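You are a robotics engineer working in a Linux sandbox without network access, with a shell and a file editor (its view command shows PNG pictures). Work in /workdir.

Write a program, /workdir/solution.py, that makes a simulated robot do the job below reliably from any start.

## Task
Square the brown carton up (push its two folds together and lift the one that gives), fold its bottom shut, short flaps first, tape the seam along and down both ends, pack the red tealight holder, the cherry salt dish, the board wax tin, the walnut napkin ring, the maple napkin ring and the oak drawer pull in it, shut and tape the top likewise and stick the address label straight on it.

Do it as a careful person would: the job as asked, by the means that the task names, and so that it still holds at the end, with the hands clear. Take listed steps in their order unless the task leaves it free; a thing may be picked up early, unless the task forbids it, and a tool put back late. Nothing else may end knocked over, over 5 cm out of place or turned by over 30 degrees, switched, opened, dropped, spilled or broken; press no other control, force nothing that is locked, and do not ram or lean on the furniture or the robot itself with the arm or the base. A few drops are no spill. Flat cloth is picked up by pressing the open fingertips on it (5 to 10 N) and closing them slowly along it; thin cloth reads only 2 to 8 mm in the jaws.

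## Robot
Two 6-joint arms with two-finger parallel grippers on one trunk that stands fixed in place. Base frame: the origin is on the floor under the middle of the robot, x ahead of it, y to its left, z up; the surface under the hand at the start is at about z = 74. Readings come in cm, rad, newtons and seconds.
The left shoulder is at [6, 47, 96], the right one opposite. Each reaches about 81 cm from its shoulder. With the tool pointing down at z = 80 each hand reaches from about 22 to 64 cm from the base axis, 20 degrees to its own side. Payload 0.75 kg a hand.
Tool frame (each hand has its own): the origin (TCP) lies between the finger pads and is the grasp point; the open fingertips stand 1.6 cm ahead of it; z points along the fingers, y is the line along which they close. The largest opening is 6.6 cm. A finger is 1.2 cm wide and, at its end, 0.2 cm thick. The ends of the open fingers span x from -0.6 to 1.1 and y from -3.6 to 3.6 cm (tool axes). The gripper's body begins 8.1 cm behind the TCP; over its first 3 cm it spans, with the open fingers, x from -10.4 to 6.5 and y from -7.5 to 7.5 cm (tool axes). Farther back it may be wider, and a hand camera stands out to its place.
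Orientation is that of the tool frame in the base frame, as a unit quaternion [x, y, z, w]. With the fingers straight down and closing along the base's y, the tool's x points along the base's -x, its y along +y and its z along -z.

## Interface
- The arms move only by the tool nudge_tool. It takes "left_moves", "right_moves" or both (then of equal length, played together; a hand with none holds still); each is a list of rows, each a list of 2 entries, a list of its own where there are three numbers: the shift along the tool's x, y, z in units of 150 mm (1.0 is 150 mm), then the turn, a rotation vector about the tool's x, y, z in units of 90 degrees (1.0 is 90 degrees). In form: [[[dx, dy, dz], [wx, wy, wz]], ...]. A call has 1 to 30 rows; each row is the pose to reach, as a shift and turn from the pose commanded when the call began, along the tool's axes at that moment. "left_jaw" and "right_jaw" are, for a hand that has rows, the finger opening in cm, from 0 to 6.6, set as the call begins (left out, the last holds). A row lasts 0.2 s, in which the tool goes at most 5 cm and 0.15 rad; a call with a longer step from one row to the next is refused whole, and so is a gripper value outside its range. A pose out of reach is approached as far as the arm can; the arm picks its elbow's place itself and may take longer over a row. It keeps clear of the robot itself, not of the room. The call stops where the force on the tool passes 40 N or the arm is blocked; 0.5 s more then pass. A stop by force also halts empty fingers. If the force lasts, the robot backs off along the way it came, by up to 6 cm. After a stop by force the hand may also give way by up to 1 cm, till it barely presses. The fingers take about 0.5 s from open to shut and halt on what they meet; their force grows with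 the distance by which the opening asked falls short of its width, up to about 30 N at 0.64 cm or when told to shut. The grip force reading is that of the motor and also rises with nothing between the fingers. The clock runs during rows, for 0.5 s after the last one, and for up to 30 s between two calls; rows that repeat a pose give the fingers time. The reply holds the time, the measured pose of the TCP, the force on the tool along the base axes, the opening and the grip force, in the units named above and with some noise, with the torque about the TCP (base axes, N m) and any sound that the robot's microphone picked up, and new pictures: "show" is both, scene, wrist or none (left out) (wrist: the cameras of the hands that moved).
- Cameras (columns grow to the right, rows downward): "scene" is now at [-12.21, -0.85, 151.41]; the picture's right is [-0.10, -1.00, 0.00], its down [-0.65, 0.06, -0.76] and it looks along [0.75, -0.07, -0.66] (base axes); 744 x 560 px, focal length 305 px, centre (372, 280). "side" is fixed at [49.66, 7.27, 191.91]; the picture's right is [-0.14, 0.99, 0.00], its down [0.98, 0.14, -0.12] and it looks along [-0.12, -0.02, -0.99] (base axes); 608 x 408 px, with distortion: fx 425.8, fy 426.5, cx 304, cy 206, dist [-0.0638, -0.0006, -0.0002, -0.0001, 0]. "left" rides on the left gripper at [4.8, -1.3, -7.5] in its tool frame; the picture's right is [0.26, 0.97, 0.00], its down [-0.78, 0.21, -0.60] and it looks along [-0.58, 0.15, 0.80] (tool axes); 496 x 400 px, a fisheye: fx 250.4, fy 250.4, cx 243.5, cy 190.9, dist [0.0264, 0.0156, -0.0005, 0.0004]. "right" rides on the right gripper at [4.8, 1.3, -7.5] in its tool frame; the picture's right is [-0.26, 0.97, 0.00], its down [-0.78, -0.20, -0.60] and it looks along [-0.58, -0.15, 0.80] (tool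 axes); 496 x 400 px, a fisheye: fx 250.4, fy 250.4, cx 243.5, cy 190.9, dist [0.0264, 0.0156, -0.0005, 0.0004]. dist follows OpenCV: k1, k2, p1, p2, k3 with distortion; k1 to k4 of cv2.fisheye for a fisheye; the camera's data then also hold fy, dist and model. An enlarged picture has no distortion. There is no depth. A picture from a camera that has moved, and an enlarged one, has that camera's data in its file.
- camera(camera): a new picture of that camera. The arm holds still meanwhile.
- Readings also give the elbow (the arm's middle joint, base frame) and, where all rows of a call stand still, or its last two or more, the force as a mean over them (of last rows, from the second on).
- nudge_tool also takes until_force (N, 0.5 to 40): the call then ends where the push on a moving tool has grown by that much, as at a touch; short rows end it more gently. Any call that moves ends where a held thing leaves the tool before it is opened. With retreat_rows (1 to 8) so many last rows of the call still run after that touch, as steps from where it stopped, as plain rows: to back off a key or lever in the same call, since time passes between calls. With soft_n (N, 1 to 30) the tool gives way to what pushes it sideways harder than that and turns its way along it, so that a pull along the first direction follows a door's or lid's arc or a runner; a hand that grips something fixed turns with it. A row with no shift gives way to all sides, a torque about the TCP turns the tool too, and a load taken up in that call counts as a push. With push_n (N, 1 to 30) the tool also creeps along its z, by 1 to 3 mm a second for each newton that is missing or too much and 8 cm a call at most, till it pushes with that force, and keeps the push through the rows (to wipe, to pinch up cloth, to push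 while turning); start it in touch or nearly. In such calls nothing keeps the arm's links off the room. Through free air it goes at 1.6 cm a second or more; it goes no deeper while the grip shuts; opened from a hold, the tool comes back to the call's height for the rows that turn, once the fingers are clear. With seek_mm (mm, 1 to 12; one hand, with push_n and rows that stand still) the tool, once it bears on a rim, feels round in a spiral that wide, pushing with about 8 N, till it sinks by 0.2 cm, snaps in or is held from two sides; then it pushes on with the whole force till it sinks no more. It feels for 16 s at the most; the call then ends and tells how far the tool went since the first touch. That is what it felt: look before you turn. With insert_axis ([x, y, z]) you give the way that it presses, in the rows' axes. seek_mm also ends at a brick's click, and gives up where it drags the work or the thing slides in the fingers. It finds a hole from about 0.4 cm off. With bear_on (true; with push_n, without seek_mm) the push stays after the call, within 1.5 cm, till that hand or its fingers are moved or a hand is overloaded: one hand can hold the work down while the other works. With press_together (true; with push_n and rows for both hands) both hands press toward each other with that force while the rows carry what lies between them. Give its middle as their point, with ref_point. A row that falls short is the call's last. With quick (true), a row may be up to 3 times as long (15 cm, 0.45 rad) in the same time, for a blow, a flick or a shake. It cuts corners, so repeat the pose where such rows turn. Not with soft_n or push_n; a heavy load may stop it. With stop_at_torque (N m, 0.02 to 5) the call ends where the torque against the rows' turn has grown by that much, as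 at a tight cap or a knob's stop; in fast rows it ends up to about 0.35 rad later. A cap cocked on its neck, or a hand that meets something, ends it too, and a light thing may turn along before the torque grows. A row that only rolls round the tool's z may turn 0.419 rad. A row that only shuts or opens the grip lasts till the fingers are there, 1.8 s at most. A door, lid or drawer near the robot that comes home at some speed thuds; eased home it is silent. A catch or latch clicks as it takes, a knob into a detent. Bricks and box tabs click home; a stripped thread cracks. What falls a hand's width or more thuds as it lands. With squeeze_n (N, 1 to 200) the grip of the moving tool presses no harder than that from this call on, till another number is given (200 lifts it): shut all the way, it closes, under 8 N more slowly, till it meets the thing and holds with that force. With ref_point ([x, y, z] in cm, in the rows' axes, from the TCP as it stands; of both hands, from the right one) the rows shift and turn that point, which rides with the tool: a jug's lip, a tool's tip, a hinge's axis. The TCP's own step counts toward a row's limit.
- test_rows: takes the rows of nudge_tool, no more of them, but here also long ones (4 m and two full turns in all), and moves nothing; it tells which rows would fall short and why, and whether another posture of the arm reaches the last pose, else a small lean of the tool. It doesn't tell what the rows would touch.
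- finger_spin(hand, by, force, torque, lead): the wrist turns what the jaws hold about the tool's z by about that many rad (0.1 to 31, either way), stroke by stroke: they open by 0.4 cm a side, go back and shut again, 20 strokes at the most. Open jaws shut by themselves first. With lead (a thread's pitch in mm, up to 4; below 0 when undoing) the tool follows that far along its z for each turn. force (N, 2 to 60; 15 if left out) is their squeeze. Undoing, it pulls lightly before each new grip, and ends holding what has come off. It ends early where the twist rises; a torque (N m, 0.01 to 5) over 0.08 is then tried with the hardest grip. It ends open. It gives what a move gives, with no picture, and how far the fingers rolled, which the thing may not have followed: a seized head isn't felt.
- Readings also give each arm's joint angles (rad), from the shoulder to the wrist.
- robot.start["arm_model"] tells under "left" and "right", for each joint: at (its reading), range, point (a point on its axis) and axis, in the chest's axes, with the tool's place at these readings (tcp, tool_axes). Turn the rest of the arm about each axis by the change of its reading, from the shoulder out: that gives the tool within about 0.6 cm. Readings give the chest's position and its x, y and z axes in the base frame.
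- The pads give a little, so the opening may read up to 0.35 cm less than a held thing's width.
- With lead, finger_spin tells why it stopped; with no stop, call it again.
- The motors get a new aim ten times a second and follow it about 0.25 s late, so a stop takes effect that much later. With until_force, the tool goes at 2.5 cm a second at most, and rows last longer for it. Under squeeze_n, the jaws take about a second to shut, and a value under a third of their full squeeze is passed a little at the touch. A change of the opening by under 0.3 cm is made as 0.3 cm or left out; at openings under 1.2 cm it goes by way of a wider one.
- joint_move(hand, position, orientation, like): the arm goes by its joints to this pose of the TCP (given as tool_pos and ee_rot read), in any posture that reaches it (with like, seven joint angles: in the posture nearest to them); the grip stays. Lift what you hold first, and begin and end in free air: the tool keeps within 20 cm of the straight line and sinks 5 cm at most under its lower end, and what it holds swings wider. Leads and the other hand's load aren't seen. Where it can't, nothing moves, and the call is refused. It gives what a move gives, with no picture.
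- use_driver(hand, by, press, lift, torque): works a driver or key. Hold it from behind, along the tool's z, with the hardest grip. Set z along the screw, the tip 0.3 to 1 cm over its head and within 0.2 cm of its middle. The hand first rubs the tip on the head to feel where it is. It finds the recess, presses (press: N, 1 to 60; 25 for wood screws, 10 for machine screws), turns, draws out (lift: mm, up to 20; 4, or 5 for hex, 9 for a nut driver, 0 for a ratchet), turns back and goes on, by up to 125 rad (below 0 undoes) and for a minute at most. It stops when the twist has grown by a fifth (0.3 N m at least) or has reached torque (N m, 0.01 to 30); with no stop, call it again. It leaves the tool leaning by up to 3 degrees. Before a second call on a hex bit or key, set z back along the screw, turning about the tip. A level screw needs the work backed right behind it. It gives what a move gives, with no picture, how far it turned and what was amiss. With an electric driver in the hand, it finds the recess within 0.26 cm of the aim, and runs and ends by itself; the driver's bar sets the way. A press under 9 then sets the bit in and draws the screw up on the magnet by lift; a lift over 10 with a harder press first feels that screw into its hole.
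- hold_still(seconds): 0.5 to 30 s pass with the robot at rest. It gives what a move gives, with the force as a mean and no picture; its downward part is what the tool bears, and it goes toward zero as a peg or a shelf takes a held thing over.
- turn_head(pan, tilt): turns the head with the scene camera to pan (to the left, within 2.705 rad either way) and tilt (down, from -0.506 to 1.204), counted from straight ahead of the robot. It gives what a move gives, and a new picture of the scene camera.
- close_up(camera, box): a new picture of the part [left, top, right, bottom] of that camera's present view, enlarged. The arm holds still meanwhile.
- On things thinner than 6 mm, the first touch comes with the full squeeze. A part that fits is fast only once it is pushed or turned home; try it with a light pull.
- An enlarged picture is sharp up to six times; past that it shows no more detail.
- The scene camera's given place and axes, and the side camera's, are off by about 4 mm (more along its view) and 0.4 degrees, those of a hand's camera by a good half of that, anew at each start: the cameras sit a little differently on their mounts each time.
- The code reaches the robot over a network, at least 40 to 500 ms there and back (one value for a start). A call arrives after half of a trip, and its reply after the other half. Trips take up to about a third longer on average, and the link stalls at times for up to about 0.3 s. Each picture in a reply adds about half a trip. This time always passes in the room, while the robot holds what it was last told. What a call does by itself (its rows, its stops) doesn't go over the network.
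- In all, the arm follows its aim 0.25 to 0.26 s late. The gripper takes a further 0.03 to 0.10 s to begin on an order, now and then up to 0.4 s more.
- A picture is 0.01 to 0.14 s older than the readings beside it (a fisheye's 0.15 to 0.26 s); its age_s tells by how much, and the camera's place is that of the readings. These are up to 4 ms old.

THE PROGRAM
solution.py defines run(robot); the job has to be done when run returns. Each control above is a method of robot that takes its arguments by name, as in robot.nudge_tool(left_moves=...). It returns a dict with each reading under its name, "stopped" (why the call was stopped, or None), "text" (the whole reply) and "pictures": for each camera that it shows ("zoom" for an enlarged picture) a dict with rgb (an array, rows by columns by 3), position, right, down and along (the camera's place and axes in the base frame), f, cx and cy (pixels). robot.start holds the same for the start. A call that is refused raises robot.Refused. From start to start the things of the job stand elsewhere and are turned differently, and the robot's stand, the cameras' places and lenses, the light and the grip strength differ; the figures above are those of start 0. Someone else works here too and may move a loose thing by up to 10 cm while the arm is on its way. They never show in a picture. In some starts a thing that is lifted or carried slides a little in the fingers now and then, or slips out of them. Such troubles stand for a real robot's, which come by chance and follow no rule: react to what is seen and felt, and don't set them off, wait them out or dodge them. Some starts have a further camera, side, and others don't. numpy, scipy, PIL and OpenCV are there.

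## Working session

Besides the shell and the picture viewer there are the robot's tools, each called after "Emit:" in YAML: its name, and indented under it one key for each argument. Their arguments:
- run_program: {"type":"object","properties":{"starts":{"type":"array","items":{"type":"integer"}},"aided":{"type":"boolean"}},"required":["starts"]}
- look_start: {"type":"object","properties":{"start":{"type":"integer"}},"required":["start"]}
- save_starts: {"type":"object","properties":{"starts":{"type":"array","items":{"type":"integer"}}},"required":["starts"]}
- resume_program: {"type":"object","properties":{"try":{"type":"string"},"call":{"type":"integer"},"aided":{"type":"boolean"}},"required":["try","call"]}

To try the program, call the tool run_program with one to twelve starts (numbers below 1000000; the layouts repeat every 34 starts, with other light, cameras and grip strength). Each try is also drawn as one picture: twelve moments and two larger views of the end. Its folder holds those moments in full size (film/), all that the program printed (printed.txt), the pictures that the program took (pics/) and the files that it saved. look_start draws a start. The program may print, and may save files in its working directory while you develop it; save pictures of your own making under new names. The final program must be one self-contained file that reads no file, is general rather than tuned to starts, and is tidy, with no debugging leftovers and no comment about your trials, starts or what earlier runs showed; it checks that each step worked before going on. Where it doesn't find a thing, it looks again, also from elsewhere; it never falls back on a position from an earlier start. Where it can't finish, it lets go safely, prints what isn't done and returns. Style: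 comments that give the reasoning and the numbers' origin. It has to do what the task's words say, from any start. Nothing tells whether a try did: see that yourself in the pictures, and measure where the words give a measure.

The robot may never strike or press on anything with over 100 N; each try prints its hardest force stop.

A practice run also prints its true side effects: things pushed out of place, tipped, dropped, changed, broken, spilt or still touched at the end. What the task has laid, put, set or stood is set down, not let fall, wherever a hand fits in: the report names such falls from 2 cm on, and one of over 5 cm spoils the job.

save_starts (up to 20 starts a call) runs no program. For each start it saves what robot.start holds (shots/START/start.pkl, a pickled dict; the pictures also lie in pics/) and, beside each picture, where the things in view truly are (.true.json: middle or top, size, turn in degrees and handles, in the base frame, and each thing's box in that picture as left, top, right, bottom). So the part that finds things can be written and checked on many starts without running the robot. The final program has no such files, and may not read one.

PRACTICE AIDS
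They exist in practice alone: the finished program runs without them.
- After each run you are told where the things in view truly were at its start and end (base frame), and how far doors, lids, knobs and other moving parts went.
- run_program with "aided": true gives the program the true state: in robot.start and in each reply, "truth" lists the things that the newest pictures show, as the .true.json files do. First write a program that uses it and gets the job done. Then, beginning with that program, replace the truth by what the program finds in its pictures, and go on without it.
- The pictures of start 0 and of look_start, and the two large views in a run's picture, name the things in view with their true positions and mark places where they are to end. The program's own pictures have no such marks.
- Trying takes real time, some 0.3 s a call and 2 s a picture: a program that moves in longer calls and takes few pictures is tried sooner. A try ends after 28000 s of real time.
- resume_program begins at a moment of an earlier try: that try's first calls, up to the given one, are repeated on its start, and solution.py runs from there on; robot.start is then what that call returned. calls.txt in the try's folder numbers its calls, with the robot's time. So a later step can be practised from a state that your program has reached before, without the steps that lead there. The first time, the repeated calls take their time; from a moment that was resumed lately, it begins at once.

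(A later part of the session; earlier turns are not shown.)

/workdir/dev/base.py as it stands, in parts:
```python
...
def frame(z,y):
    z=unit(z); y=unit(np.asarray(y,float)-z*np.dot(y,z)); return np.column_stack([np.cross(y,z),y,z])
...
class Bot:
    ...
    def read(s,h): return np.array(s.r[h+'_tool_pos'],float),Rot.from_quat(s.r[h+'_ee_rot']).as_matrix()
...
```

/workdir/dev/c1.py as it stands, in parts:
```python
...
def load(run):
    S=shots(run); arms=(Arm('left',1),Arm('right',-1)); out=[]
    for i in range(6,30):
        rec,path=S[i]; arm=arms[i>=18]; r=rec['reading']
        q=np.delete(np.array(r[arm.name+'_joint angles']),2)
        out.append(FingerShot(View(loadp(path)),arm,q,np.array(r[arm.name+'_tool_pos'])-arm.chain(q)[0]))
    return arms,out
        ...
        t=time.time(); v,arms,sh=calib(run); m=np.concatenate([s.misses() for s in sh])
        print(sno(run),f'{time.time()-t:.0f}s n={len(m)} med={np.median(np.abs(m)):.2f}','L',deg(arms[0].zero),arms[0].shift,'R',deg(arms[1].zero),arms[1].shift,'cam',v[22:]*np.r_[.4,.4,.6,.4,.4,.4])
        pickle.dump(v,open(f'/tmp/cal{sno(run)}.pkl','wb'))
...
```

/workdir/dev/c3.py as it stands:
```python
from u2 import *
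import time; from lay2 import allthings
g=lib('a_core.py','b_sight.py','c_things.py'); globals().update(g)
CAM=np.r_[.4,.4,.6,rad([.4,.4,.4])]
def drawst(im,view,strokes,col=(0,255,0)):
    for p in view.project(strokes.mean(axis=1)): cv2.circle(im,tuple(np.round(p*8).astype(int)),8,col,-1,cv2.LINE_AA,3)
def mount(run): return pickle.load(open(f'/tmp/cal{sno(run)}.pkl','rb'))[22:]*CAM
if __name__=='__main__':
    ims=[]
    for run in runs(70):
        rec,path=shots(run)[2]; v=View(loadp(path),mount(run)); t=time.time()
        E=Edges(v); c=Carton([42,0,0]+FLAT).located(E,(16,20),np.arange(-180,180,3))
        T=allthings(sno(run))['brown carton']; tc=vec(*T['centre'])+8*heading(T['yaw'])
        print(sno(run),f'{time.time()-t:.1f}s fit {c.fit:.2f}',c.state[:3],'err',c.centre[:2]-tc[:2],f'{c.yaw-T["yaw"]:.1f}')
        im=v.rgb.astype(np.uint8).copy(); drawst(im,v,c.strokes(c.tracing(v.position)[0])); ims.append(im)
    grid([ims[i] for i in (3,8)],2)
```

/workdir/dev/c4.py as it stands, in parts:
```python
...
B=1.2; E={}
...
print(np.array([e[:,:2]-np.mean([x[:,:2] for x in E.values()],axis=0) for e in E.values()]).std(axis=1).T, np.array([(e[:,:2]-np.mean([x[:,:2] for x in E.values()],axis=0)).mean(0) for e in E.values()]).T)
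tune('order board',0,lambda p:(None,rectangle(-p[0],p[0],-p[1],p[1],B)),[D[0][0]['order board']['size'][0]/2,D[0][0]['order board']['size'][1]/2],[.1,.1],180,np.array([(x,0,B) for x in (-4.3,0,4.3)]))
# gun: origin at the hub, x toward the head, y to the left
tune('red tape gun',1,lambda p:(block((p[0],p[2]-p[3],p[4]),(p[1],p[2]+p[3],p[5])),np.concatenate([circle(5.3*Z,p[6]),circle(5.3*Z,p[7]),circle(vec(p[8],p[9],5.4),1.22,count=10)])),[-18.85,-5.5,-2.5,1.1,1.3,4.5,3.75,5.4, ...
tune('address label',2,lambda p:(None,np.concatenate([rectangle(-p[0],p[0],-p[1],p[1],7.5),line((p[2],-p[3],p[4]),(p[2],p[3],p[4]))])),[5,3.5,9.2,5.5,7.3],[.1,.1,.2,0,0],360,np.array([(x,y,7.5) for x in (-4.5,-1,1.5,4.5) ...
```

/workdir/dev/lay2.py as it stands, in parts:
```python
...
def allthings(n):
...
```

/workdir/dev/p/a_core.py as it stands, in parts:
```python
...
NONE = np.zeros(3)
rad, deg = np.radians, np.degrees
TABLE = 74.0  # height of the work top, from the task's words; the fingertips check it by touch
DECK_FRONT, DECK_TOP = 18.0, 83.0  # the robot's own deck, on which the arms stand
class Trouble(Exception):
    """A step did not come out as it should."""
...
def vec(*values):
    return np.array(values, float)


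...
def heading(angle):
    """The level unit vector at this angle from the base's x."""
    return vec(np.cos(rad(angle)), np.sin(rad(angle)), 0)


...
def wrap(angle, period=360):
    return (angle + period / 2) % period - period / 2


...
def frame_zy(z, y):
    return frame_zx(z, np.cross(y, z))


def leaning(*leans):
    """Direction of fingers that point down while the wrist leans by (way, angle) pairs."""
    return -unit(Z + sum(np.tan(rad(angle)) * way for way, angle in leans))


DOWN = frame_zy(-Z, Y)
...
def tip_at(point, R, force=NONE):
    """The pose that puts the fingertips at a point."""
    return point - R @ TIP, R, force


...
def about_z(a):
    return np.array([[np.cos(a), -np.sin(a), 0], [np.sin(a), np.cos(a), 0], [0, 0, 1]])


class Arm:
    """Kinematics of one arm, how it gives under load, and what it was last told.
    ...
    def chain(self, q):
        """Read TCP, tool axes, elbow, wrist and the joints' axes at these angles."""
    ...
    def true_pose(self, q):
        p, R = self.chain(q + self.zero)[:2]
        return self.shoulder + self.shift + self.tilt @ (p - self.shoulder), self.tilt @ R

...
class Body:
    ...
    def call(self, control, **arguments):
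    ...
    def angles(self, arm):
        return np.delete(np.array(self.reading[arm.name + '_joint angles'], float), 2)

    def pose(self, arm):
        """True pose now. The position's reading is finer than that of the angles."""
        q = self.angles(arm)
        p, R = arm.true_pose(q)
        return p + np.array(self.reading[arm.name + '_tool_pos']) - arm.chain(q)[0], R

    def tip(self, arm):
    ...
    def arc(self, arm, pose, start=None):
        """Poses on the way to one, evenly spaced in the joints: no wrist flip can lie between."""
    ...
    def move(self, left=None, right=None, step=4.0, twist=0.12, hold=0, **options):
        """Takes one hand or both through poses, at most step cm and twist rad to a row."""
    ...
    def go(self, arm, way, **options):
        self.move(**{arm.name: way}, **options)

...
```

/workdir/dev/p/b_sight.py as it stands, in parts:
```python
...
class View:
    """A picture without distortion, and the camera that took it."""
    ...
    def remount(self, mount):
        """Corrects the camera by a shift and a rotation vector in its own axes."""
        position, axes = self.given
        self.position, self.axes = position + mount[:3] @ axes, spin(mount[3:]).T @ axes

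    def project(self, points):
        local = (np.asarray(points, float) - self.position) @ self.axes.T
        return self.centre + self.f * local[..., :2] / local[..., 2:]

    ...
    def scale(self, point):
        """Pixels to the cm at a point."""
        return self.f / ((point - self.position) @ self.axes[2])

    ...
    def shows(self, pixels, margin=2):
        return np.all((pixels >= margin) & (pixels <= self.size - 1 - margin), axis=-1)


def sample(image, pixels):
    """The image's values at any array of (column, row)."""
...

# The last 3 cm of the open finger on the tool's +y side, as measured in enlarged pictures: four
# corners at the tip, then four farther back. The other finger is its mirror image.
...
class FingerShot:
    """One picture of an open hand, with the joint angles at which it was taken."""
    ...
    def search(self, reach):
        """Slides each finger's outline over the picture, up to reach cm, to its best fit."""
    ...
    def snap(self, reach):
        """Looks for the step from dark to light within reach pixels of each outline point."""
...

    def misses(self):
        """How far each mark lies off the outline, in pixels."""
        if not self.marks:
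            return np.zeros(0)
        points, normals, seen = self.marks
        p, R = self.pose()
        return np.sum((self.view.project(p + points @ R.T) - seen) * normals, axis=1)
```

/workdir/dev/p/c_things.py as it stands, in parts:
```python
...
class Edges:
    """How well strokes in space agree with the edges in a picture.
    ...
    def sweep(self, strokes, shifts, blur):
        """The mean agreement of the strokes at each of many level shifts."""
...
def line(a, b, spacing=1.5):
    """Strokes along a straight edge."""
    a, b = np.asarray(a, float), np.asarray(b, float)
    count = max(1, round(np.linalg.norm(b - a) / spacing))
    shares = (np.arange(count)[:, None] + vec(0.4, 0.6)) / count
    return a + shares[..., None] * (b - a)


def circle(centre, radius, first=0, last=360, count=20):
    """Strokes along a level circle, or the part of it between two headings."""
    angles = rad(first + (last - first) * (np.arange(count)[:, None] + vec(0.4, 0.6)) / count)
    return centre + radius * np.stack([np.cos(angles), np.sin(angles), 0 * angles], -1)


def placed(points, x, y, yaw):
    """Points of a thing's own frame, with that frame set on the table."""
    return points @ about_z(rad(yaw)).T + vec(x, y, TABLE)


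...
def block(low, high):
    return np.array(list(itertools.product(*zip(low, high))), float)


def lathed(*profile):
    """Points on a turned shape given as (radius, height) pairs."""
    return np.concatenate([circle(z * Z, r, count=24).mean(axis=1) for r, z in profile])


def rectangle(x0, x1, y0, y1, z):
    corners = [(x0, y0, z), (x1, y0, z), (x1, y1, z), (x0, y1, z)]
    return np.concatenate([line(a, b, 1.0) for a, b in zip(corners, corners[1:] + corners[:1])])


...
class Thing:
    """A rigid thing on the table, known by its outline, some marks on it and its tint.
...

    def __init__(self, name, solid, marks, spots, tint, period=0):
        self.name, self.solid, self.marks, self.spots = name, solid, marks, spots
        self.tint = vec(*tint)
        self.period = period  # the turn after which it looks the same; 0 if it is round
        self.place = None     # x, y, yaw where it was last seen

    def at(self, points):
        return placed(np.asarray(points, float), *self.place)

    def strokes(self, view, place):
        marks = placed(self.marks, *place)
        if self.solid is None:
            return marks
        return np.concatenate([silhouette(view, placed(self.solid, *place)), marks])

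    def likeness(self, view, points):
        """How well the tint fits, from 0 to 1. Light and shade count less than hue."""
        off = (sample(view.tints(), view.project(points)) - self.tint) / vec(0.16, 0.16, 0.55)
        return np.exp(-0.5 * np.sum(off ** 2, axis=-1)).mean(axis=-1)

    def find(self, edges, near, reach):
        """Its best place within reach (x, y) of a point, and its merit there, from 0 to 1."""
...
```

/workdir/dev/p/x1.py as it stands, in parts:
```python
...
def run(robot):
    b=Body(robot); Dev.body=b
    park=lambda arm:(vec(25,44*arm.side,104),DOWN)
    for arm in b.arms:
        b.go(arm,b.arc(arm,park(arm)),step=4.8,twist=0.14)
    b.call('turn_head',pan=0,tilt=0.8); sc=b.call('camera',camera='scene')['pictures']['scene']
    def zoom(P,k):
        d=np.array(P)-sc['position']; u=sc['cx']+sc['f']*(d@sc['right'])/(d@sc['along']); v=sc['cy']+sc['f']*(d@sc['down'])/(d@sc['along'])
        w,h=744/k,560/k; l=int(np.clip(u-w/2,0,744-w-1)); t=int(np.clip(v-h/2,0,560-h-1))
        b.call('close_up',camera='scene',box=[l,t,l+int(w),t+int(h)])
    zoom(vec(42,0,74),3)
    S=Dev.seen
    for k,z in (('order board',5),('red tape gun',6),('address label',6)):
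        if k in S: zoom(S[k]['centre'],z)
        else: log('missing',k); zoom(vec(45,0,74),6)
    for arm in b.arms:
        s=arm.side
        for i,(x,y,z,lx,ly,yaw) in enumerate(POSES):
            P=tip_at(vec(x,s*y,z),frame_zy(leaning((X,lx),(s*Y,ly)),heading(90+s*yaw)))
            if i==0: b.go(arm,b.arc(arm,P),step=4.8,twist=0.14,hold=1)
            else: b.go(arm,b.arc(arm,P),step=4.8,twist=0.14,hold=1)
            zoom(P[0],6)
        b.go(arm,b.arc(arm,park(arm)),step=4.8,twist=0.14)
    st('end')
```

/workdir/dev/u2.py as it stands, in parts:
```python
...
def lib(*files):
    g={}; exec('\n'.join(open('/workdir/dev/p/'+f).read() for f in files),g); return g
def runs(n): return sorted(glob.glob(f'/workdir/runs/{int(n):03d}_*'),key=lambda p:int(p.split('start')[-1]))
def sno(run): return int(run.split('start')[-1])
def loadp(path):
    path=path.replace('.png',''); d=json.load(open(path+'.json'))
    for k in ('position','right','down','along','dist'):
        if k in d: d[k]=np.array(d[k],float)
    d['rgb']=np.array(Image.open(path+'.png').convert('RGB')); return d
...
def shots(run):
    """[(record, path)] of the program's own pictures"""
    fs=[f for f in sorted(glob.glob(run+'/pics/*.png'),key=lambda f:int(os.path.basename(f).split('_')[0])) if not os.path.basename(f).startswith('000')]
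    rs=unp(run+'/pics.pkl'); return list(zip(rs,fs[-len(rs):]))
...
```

```bash
cd /workdir/dev
python3 - <<'E'
s=open('p/c_things.py').read()
s=s.replace('''    def __init__(self, name, solid, marks, spots, tint, period=0):
        self.name, self.solid, self.marks, self.spots = name, solid, marks, spots
        self.tint = vec(*tint)
''','''    def __init__(self, name, solid, marks, spots, tint, bulk, period=0):
        self.name, self.solid, self.marks = name, solid, marks
        self.spots, self.tint = np.array(spots, float), vec(*tint)
        self.bulk = bulk      # rounded boxes that contain it: x from, to, y from, to, rounding, top
''').replace("vec(0.16, 0.16, 0.55)","vec(0.11, 0.11, 0.45)")
s=s.replace('''    def strokes(self, view, place):
        marks = placed(self.marks''','''    def distance(self, points):
        """From each of the points to the thing."""
        own = (points - self.at(NONE)) @ about_z(rad(self.place[2]))
        gaps = []
        for x0, x1, y0, y1, rounding, top in self.bulk:
            aside = np.linalg.norm(own[..., :2] - np.clip(own[..., :2], (x0, y0), (x1, y1)), axis=-1)
            aside, above = aside - rounding, own[..., 2] - top
            gaps.append(np.where((aside > 0) & (above > 0), np.hypot(aside, above),
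                                 np.maximum(aside, above)))
        return np.min(gaps, axis=0)

    def strokes(self, view, place):
        marks = placed(self.marks''')
s+='''

BOARD = 1.2  # the goods wait on a board this thick


def ring_of_spots(radius, z):
    return circle(z * Z, radius, count=10).mean(axis=1)


def good(name, profile, mark, spot, tint):
    """A round ware, from its profile and the radii of a circle and of its tint on its top."""
    radius, top = max(r for r, _ in profile), BOARD + profile[-1][1]
    marks = circle(top * Z, mark) if mark else np.zeros((0, 2, 3))
    return Thing(name, lathed(*[(r, BOARD + z) for r, z in profile]), marks,
                 ring_of_spots(spot, top), tint, [(0, 0, 0, 0, radius, top)])


# Sizes and tints are those of the wares, the gun and the label as the scene camera shows them.
def make_goods():
    barrel = [(2.1, 0), (2.44, 1), (2.44, 2), (2.1, 3)]
    top = BOARD + 3.4
    return [
        good('cherry salt dish', [(2.1, 0), (2.77, 0.75), (2.77, 3)], 2.33, 2.55, (0.19, -0.02, -0.16)),
        Thing('red tealight holder', block((-2.6, -2.6, BOARD), (2.6, 2.6, top)), circle(top * Z, 2),
              ring_of_spots(2.3, top), (0.4, 0.19, -0.58), [(-2.6, 2.6, -2.6, 2.6, 0, top)], 90),
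        good('board wax tin', [(2.6, 0), (2.7, 2.3)], 2.3, 1.8, (-0.4, 0.1, -0.3)),
        good('walnut napkin ring', barrel, 1.68, 1.85, (-0.01, 0.17, -0.48)),
        good('oak drawer pull', [(2.08, 2.9), (1.3, 3.5)], None, 1.0, (0, 0, -0.09)),
        good('maple napkin ring', barrel, 1.68, 1.85, (-0.11, 0.15, 0.24))]


def make_board():
    spots = [(x, y, BOARD) for x in (-8.2, 0, 8.2) for y in (-12.2, -4.4, 4.4, 12.2)]
    return Thing('board of goods', None, rectangle(-9, 9, -13, 13, BOARD), spots,
                 (-0.35, 0.24, -0.35), [(-9, 9, -13, 13, 0, BOARD)], 180)


def make_gun():
    """The tape gun on its side: origin under the roll's hub, x from the handle to the roller."""
    marks = np.concatenate([circle(5.3 * Z, 3.75), circle(5.3 * Z, 5.4),
                            circle(vec(10.6, -6, 5.4), 1.22, count=10)])
    spots = list(ring_of_spots(2.5, 5.3)) + [(x, -2.6, 4.5) for x in range(-17, -7, 2)]
    bulk = [(0, 0, 0, 0, 5.4, 5.8), (5, 10, -6, -2, 2, 5.8), (-18, -5, -2.6, -2.6, 1.2, 4.7),
            (-7, -4, -2, 2, 0, 0.5)]
    return Thing('tape gun', block((-18.85, -3.6, 1.7), (-6.2, -1.6, 4.5)), marks, spots,
                 (0.79, 0.2, -0.8), bulk, 360)


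def make_label():
    """The label in its feeder: origin under the label's middle, its free end toward -x."""
    marks = np.concatenate([rectangle(-5, 5, -3.5, 3.5, 7.5), rectangle(-2.6, 9.15, -5.9, 5.9, 7.3)[12:36]])
    spots = [(x, y, 7.5) for x in (-4.5, -1, 1.5, 4.5) for y in (-3.1, 3.1)]
    return Thing('address label', None, marks, spots, (-0.17, 0.26, 0.56),
                 [(-5, 9.3, -6, 6, 0, 7.6)], 360)
'''
open('p/c_things.py','w').write(s)
E
cat > p/d_bench.py <<'E'


# ---------------------------------------------------------------------------------------------
# The bench: what stands where, and how the arms and the camera really sit
# ---------------------------------------------------------------------------------------------

def hand_points(opening):
    """Points on the outside of a gripper, in its tool frame."""
    points = [(x, side * (opening / 2 + y), z) for side in (1, -1)
              for z, xs, y in ((1.6, (-0.2, 0.9), 0.15), (-1.4, (-1.3, 1.5), 1.5),
                               (-3.2, (-2.1, 2.1), 2.4), (-5, (-2.9, 2.9), 2.8)) for x in xs]
    for xs, ys, zs in (((-3, 3), np.linspace(-7.6, 7.6, 7), (-7.5, -10)),       # the fingers' rail
                       ((4.3, 6.3), (-2.3, 0, 2.3), (-7.3, -9.5)),              # the hand camera
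                       ((-6, -9, -11.5), (-2.3, 2.3), (-8.3, -12.5)),           # a block opposite it
                       ((-3.5, 0, 3.5), (-3.5, 0, 3.5), (-14, -17, -20))):      # the wrist
        points += itertools.product(xs, ys, zs)
    return np.array(points, float)


def park(arm):
    """Where a hand waits, out of the camera's view of the table."""
    return vec(25, 44 * arm.side, 104), DOWN


class Bench:
    """Knows the table's things and keeps the calibration."""

    # Fingertip x, y (toward the hand's own side) and z, the wrist's lean along x and along that y,
    # and the hand's yaw. Chosen so that the camera sees both tips and each joint's error shows.
    SHOWS = [(24, 37, 88, 15, -20, 20), (33, 29, 87, 25, 25, 0), (42, 38, 87, 30, 25, 0),
             (45, 38, 87, -15, 15, 60), (30, 23, 87, -5, 35, 20), (24, 28, 102, -10, 20, 40),
             (25, 23, 102, 15, 5, 60), (29, 9, 96, 25, 25, 20), (45, 4, 88, -5, 0, 0),
             (27, 1, 88, 15, 35, 10), (29, -14, 88, 15, 30, 10), (27, -10, 102, 15, 30, -10)]
    # How large the errors are expected to be, after the robot's description: see Arm.calibrate
    # and View.remount for their order.
    ARM_ERRORS = np.r_[rad([1, 0.7, 0.7, 3, 3, 3]), 0.8, 0.8, 0.4, rad([0.3, 0.3])]
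    ERRORS = np.r_[ARM_ERRORS, ARM_ERRORS, 0.4, 0.4, 0.6, rad([0.4, 0.4, 0.4])]

    def __init__(self, body):
        self.body = body
        self.errors = np.zeros(28)  # in units of ERRORS
        self.shots, self.touches = [], []
        self.whole = None
        self.goods, self.board, self.gun, self.label = (
            make_goods(), make_board(), make_gun(), make_label())
        self.front = self.back = None  # x of the table's front edge and of the standing card

    # ----- looking -----

    def face_table(self):
        self.whole = self.body.call('turn_head', pan=0, tilt=0.8)['pictures']['scene']

    def view(self, points, margin=0):
        """A close-up that shows the points with a margin in cm."""
        points = np.reshape(points, (-1, 3))
        mount = (self.errors * self.ERRORS)[22:]
        whole = View(self.whole, mount)
        pixels = whole.project(points)
        low, high = pixels.min(axis=0), pixels.max(axis=0)
        spare = 2 * margin * whole.scale(points.mean(axis=0))
        size = whole.size * np.clip(np.max((high - low + spare) / whole.size), 1 / 6, 0.99)
        corner = np.clip((low + high - size) / 2, 0, whole.size - 1 - size)
        box = [int(v) for v in np.r_[corner, corner + size]]
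        return View(self.body.call('close_up', camera='scene', box=box)['pictures']['zoom'], mount)

    def edges(self, points, margin=0):
        return Edges(self.view(points, margin))

    def retire(self, *arms):
        ways = {arm.name: self.body.arc(arm, park(arm)) for arm in arms or self.body.arms}
        self.body.move(**ways, step=4.8, twist=0.14)

    def spot(self, thing, reach=3.0):
        """Finds a thing near where it was, else as far off as someone may have moved it."""
        near = vec(*thing.place[:2])
        corners = thing.at(thing.marks.reshape(-1, 3) if thing.solid is None else np.concatenate(
            [thing.solid, thing.marks.reshape(-1, 3)]))
        for reach in (reach, 12.0):
            place, merit = thing.find(self.edges(corners, reach), near, (reach, reach))
            if merit > 0.5:
                thing.place = place
                return
        raise Trouble(f"the {thing.name} can't be seen")

    def survey(self):
        """Finds everything on the table; the hands are out of the way."""
        edges = self.edges(block((22, -62, TABLE), (72, 56, TABLE))[[2, 3, 4, 6]] * vec(1, 1, 1))
        self.front, self.back = self.table_front(edges), self.card_front(edges.view)
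        for thing, near, reach in ((self.board, (50, 30), (22, 28)), (self.gun, (48, -25), (20, 25)),
                                   (self.label, (52, -45), (22, 22))):
            thing.place = thing.find(edges, vec(*near), reach)[0]
            self.spot(thing)
        edges = self.edges(self.board.at(self.board.spots), 6)
        for ware in self.goods:
            ware.place, merit = ware.find(edges, self.board.place[:2], (16, 16))
            if merit < 0.5:
                self.spot(ware)

    @staticmethod
    def table_front(edges):
        """The farthest long edge across the view; the deck hides the table nearer than x = 22."""
        shifts = np.arange(22, 34, 0.25)[:, None] * X
        scores = np.max([edges.sweep(line(vec(-lean, -40, TABLE), vec(lean, 40, TABLE)), shifts, 1)
                         for lean in np.arange(-2, 2.1, 0.25)], axis=0)
        return np.max(shifts[scores > 0.7, 0], initial=22.0)

    @staticmethod
    def card_front(view):
        """The nearest wide patch of white behind the carton: the foot of the instruction card."""
        xs, ys = np.arange(50, 76.0), np.arange(-30, 21.0)
        tints = sample(view.tints(), view.project(np.stack(np.meshgrid(xs, ys, TABLE), -1)[:, :, 0]))
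        white = np.linalg.norm(tints[..., :2] - (-0.17, 0.26), axis=-1) < 0.12
        return np.min(xs[ndimage.binary_opening(white, np.ones((9, 2))).any(axis=0)], initial=76.0)

    def room(self, points, without=()):
        """The least distance from points (last but one axis) to what is not to be touched."""
        things = [self.board, self.gun, self.label] + self.goods
        gaps = [thing.distance(points) for thing in things if thing not in without]
        gaps.append(np.maximum(points[..., 0] - DECK_FRONT, points[..., 2] - DECK_TOP))
        gaps.append(self.back - points[..., 0] + 99 * (points[..., 1] > 25))
        return np.min(gaps, axis=(0, -1))

    # ----- calibrating -----

    def calibrate(self):
        """Shows the camera each open hand in twelve poses and fits the errors to what it saw."""
        body = self.body
        for arm in body.arms:
            for x, y, z, ahead, aside, yaw in self.SHOWS:
                R = frame_zy(leaning((X, ahead), (arm.side * Y, aside)), heading(90 + arm.side * yaw))
                pose = tip_at(vec(x, arm.side * y, z), R)
                body.go(arm, body.arc(arm, pose), step=4.8, twist=0.14, hold=1,
                        **{arm.name + '_jaw': 6.6})
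                view = self.view(pose[0], 8)
                self.shots.append(FingerShot(view, arm, *body.joints(arm)))
            self.retire(arm)
        for shot in self.shots:
            shot.search(2.8)  # the tips lie up to 2.5 cm from where they are read
        for noise in (15, 5):
            self.adjust(noise)
        for reach, noise in ((12, 3), (6, 1.5), (3, 1)):
            for shot in self.shots:
                shot.snap(reach)
            self.adjust(noise)
        for arm in body.arms:
            misses = np.concatenate([shot.misses() for shot in self.shots if shot.arm is arm])
            if np.sum(np.abs(misses) < 1) < 200:  # of some 800 outline points
                raise Trouble(f'the {arm.name} fingers could not be made out')
        for shot in self.shots:
            shot.forget_picture()

    def adjust(self, noise=1.0):
        """Least squares over the finger outlines, the touches of the table and the priors."""
        def apply(errors):
            errors = errors * self.ERRORS
            self.body.left.calibrate(errors[:11])
            self.body.right.calibrate(errors[11:22])
            for shot in self.shots:
                shot.view.remount(errors[22:])

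        def residuals(errors):
            apply(errors)
            misses = np.concatenate([shot.misses() for shot in self.shots]) / noise
            # Stray marks count little, and about nine neighbouring marks make one measurement.
            misses = np.sign(misses) * np.sqrt(2 * np.log1p(misses ** 2 / 2)) / 3
            heights = [lowest(*arm.true_pose(q)) + fine[2] - TABLE for arm, q, fine in self.touches]
            return np.r_[misses, np.divide(heights, 0.06), errors]

        self.errors = least_squares(residuals, self.errors, max_nfev=25, ftol=1e-4).x
        apply(self.errors)
        for arm in self.body.arms:
            arm.aim = arm.true_pose(arm.q) + arm.aim[2:]


def lowest(p, R):
    """Height of the shut fingertips' lowest corner."""
    return (p + block((-0.16, -0.14, 1.6), (0.84, 0.14, 1.6)) @ R.T)[:, 2].min()
E
python3 - <<'E'
s=open('/workdir/dev/p/a_core.py').read()
s=s.replace('''    def pose(self, arm):
        """True pose now. The position's reading is finer than that of the angles."""
        q = self.angles(arm)
        p, R = arm.true_pose(q)
        return p + np.array(self.reading[arm.name + '_tool_pos']) - arm.chain(q)[0], R
''','''    def joints(self, arm):
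        """The angles, and what the finer reading of the position adds to them."""
        q = self.angles(arm)
        return q, np.array(self.reading[arm.name + '_tool_pos']) - arm.chain(q)[0]

    def pose(self, arm):
        """True pose now."""
        q, fine = self.joints(arm)
        p, R = arm.true_pose(q)
        return p + fine, R
''')
open('/workdir/dev/p/a_core.py','w').write(s)
s=open('/workdir/dev/p/b_sight.py').read()
s=s.replace('''    def misses(self):''','''    def forget_picture(self):
        self.view.rgb = self.bright = self.tone = None

    def misses(self):''')
open('/workdir/dev/p/b_sight.py','w').write(s)
E
cat > c5.py <<'E'
from u2 import *
import time; from lay2 import allthings
g=lib('a_core.py','b_sight.py','c_things.py','d_bench.py'); globals().update(g)
CAM=np.r_[.4,.4,.6,rad([.4,.4,.4])]
def mount(run): return pickle.load(open(f'/tmp/cal{sno(run)}.pkl','rb'))[22:]*CAM
def up(pic,k):
    p=dict(pic); p['rgb']=cv2.resize(pic['rgb'],None,fx=k,fy=k,interpolation=cv2.INTER_CUBIC); p['f']*=k; p['cx']=(p['cx']+.5)*k-.5; p['cy']=(p['cy']+.5)*k-.5; return p
if __name__=='__main__':
  for run in runs(70):
    S=shots(run); T=allthings(sno(run)); B=Bench(None); t=time.time()
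    E=Edges(View(loadp(S[1][1]),mount(run))); o=f'{sno(run)} front {B.table_front(E)} card {B.card_front(E.view)}'
    for th,near,reach,k,name,off in ((B.board,(50,30),(22,28),3,'order board',0),(B.gun,(48,-25),(20,25),4,'red tape gun',vec(3.5,.9,0)),(B.label,(52,-45),(22,22),5,'address label',0)):
        pl,m=th.find(E,vec(*near),reach); Z2=Edges(View(loadp(S[k][1]),mount(run))); p2,m2=th.find(Z2,pl[:2],(3,3))
        tc=vec(*T[name]['centre'])+about_z(rad(T[name]['yaw']))@(off*vec(1,1,1))
        o+=f' | {m:.2f} {np.linalg.norm(pl[:2]-tc[:2]):.1f} {m2:.2f} {np.linalg.norm(p2[:2]-tc[:2]):.1f} {wrap(p2[2]-T[name]["yaw"]-90*(k==5),th.period):.1f}'; th.place=p2
        if k==3: EB=Z2; o+=str(np.median(sample(Z2.view.tints(),Z2.view.project(th.at(th.spots))),axis=0))
    for w in B.goods:
        pl,m=w.find(EB,B.board.place[:2],(16,16)); o+=f' {m:.2f}/{np.linalg.norm(pl[:2]-T[w.name]["centre"][:2]):.1f}'
    print(o,f'{time.time()-t:.0f}s')
E
python3 c5.py
```

```text
0 front 23.0 card 70.0 | 0.52 0.6 0.60 0.6 0.5[-0.27  0.2  -0.32] | 0.77 0.4 0.85 0.3 -0.2 | 0.67 0.6 0.92 0.5 0.0 0.91/0.8 0.93/0.6 0.86/0.6 0.92/0.8 0.90/0.6 0.93/0.7 2s
1 front 27.75 card 73.0 | 0.53 0.9 0.00 7.9 -42.0[-0.03  0.05  0.2 ] | 0.79 0.4 0.80 0.3 -0.2 | 0.76 0.5 0.88 0.4 0.9 0.00/18.8 0.00/15.5 0.00/8.0 0.00/20.0 0.00/18.4 0.00/33.4 2s
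2 front 23.5 card 71.0 | 0.54 0.3 0.66 0.2 0.2[-0.28  0.2  -0.35] | 0.78 0.3 0.85 0.3 -0.5 | 0.87 0.2 0.95 0.3 0.2 0.95/0.1 0.93/0.2 0.81/0.2 0.85/0.2 0.87/0.3 0.93/0.2 2s
3 front 22.75 card 66.0 | 0.47 0.5 0.64 0.5 -0.4[-0.28  0.21 -0.34] | 0.77 0.9 0.82 0.6 0.0 | 0.75 0.8 0.83 0.6 0.8 0.90/0.6 0.91/0.5 0.81/0.5 0.86/0.4 0.82/0.5 0.94/0.6 2s
4 front 23.0 card 70.0 | 0.63 0.2 0.70 0.4 -0.5[-0.28  0.21 -0.35] | 0.79 0.1 0.85 0.2 -0.1 | 0.75 0.2 0.93 0.4 0.1 0.91/0.4 0.90/0.4 0.79/0.4 0.89/0.4 0.88/0.3 0.93/0.3 2s
5 front 28.5 card 73.0 | 0.49 0.4 0.63 0.1 -0.2[-0.27  0.2  -0.38] | 0.74 0.4 0.87 0.3 0.0 | 0.75 0.4 0.90 0.1 -0.1 0.86/0.1 0.95/0.1 0.82/0.1 0.89/0.1 0.86/0.1 0.91/0.2 2s
6 front 23.5 card 71.0 | 0.58 0.6 0.67 0.3 0.5[-0.28  0.21 -0.36] | 0.76 0.5 0.87 0.4 -0.4 | 0.73 0.6 0.90 0.3 -0.2 0.92/0.3 0.65/0.3 0.77/0.3 0.85/0.3 0.80/0.4 0.93/0.4 2s
7 front 23.5 card 70.0 | 0.44 0.6 0.52 0.5 0.1[-0.26  0.19 -0.41] | 0.79 0.9 0.82 0.7 0.0 | 0.75 0.8 0.91 0.6 0.1 0.91/0.4 0.90/0.5 0.83/0.4 0.90/0.5 0.79/0.5 0.94/0.5 2s
8 front 28.25 card 76.0 | 0.55 0.2 0.67 0.4 0.1[-0.28  0.21 -0.33] | 0.81 0.1 0.76 0.2 0.0 | 0.76 0.2 0.90 0.5 -0.4 0.92/0.5 0.95/0.4 0.85/0.4 0.92/0.5 0.86/0.4 0.94/0.4 2s
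9 front 27.75 card 74.0 | 0.52 0.3 0.65 0.1 0.0[-0.28  0.2  -0.35] | 0.71 0.4 0.85 0.4 -0.2 | 0.67 0.4 0.91 0.2 0.0 0.88/0.1 0.95/0.1 0.86/0.1 0.90/0.1 0.90/0.2 0.92/0.1 2s
10 front 23.5 card 71.0 | 0.54 0.4 0.64 0.5 -0.4[-0.28  0.2  -0.36] | 0.78 0.2 0.82 0.3 -0.4 | 0.85 0.2 0.91 0.4 -0.2 0.93/0.5 0.92/0.5 0.84/0.5 0.90/0.5 0.70/0.6 0.94/0.5 2s
11 front 23.25 card 70.0 | 0.63 0.6 0.66 0.4 0.1[-0.27  0.19 -0.37] | 0.78 0.5 0.73 0.3 -0.5 | 0.80 0.4 0.87 0.3 0.2 0.90/0.5 0.94/0.4 0.84/0.5 0.92/0.4 0.87/0.5 0.92/0.4 2s
```

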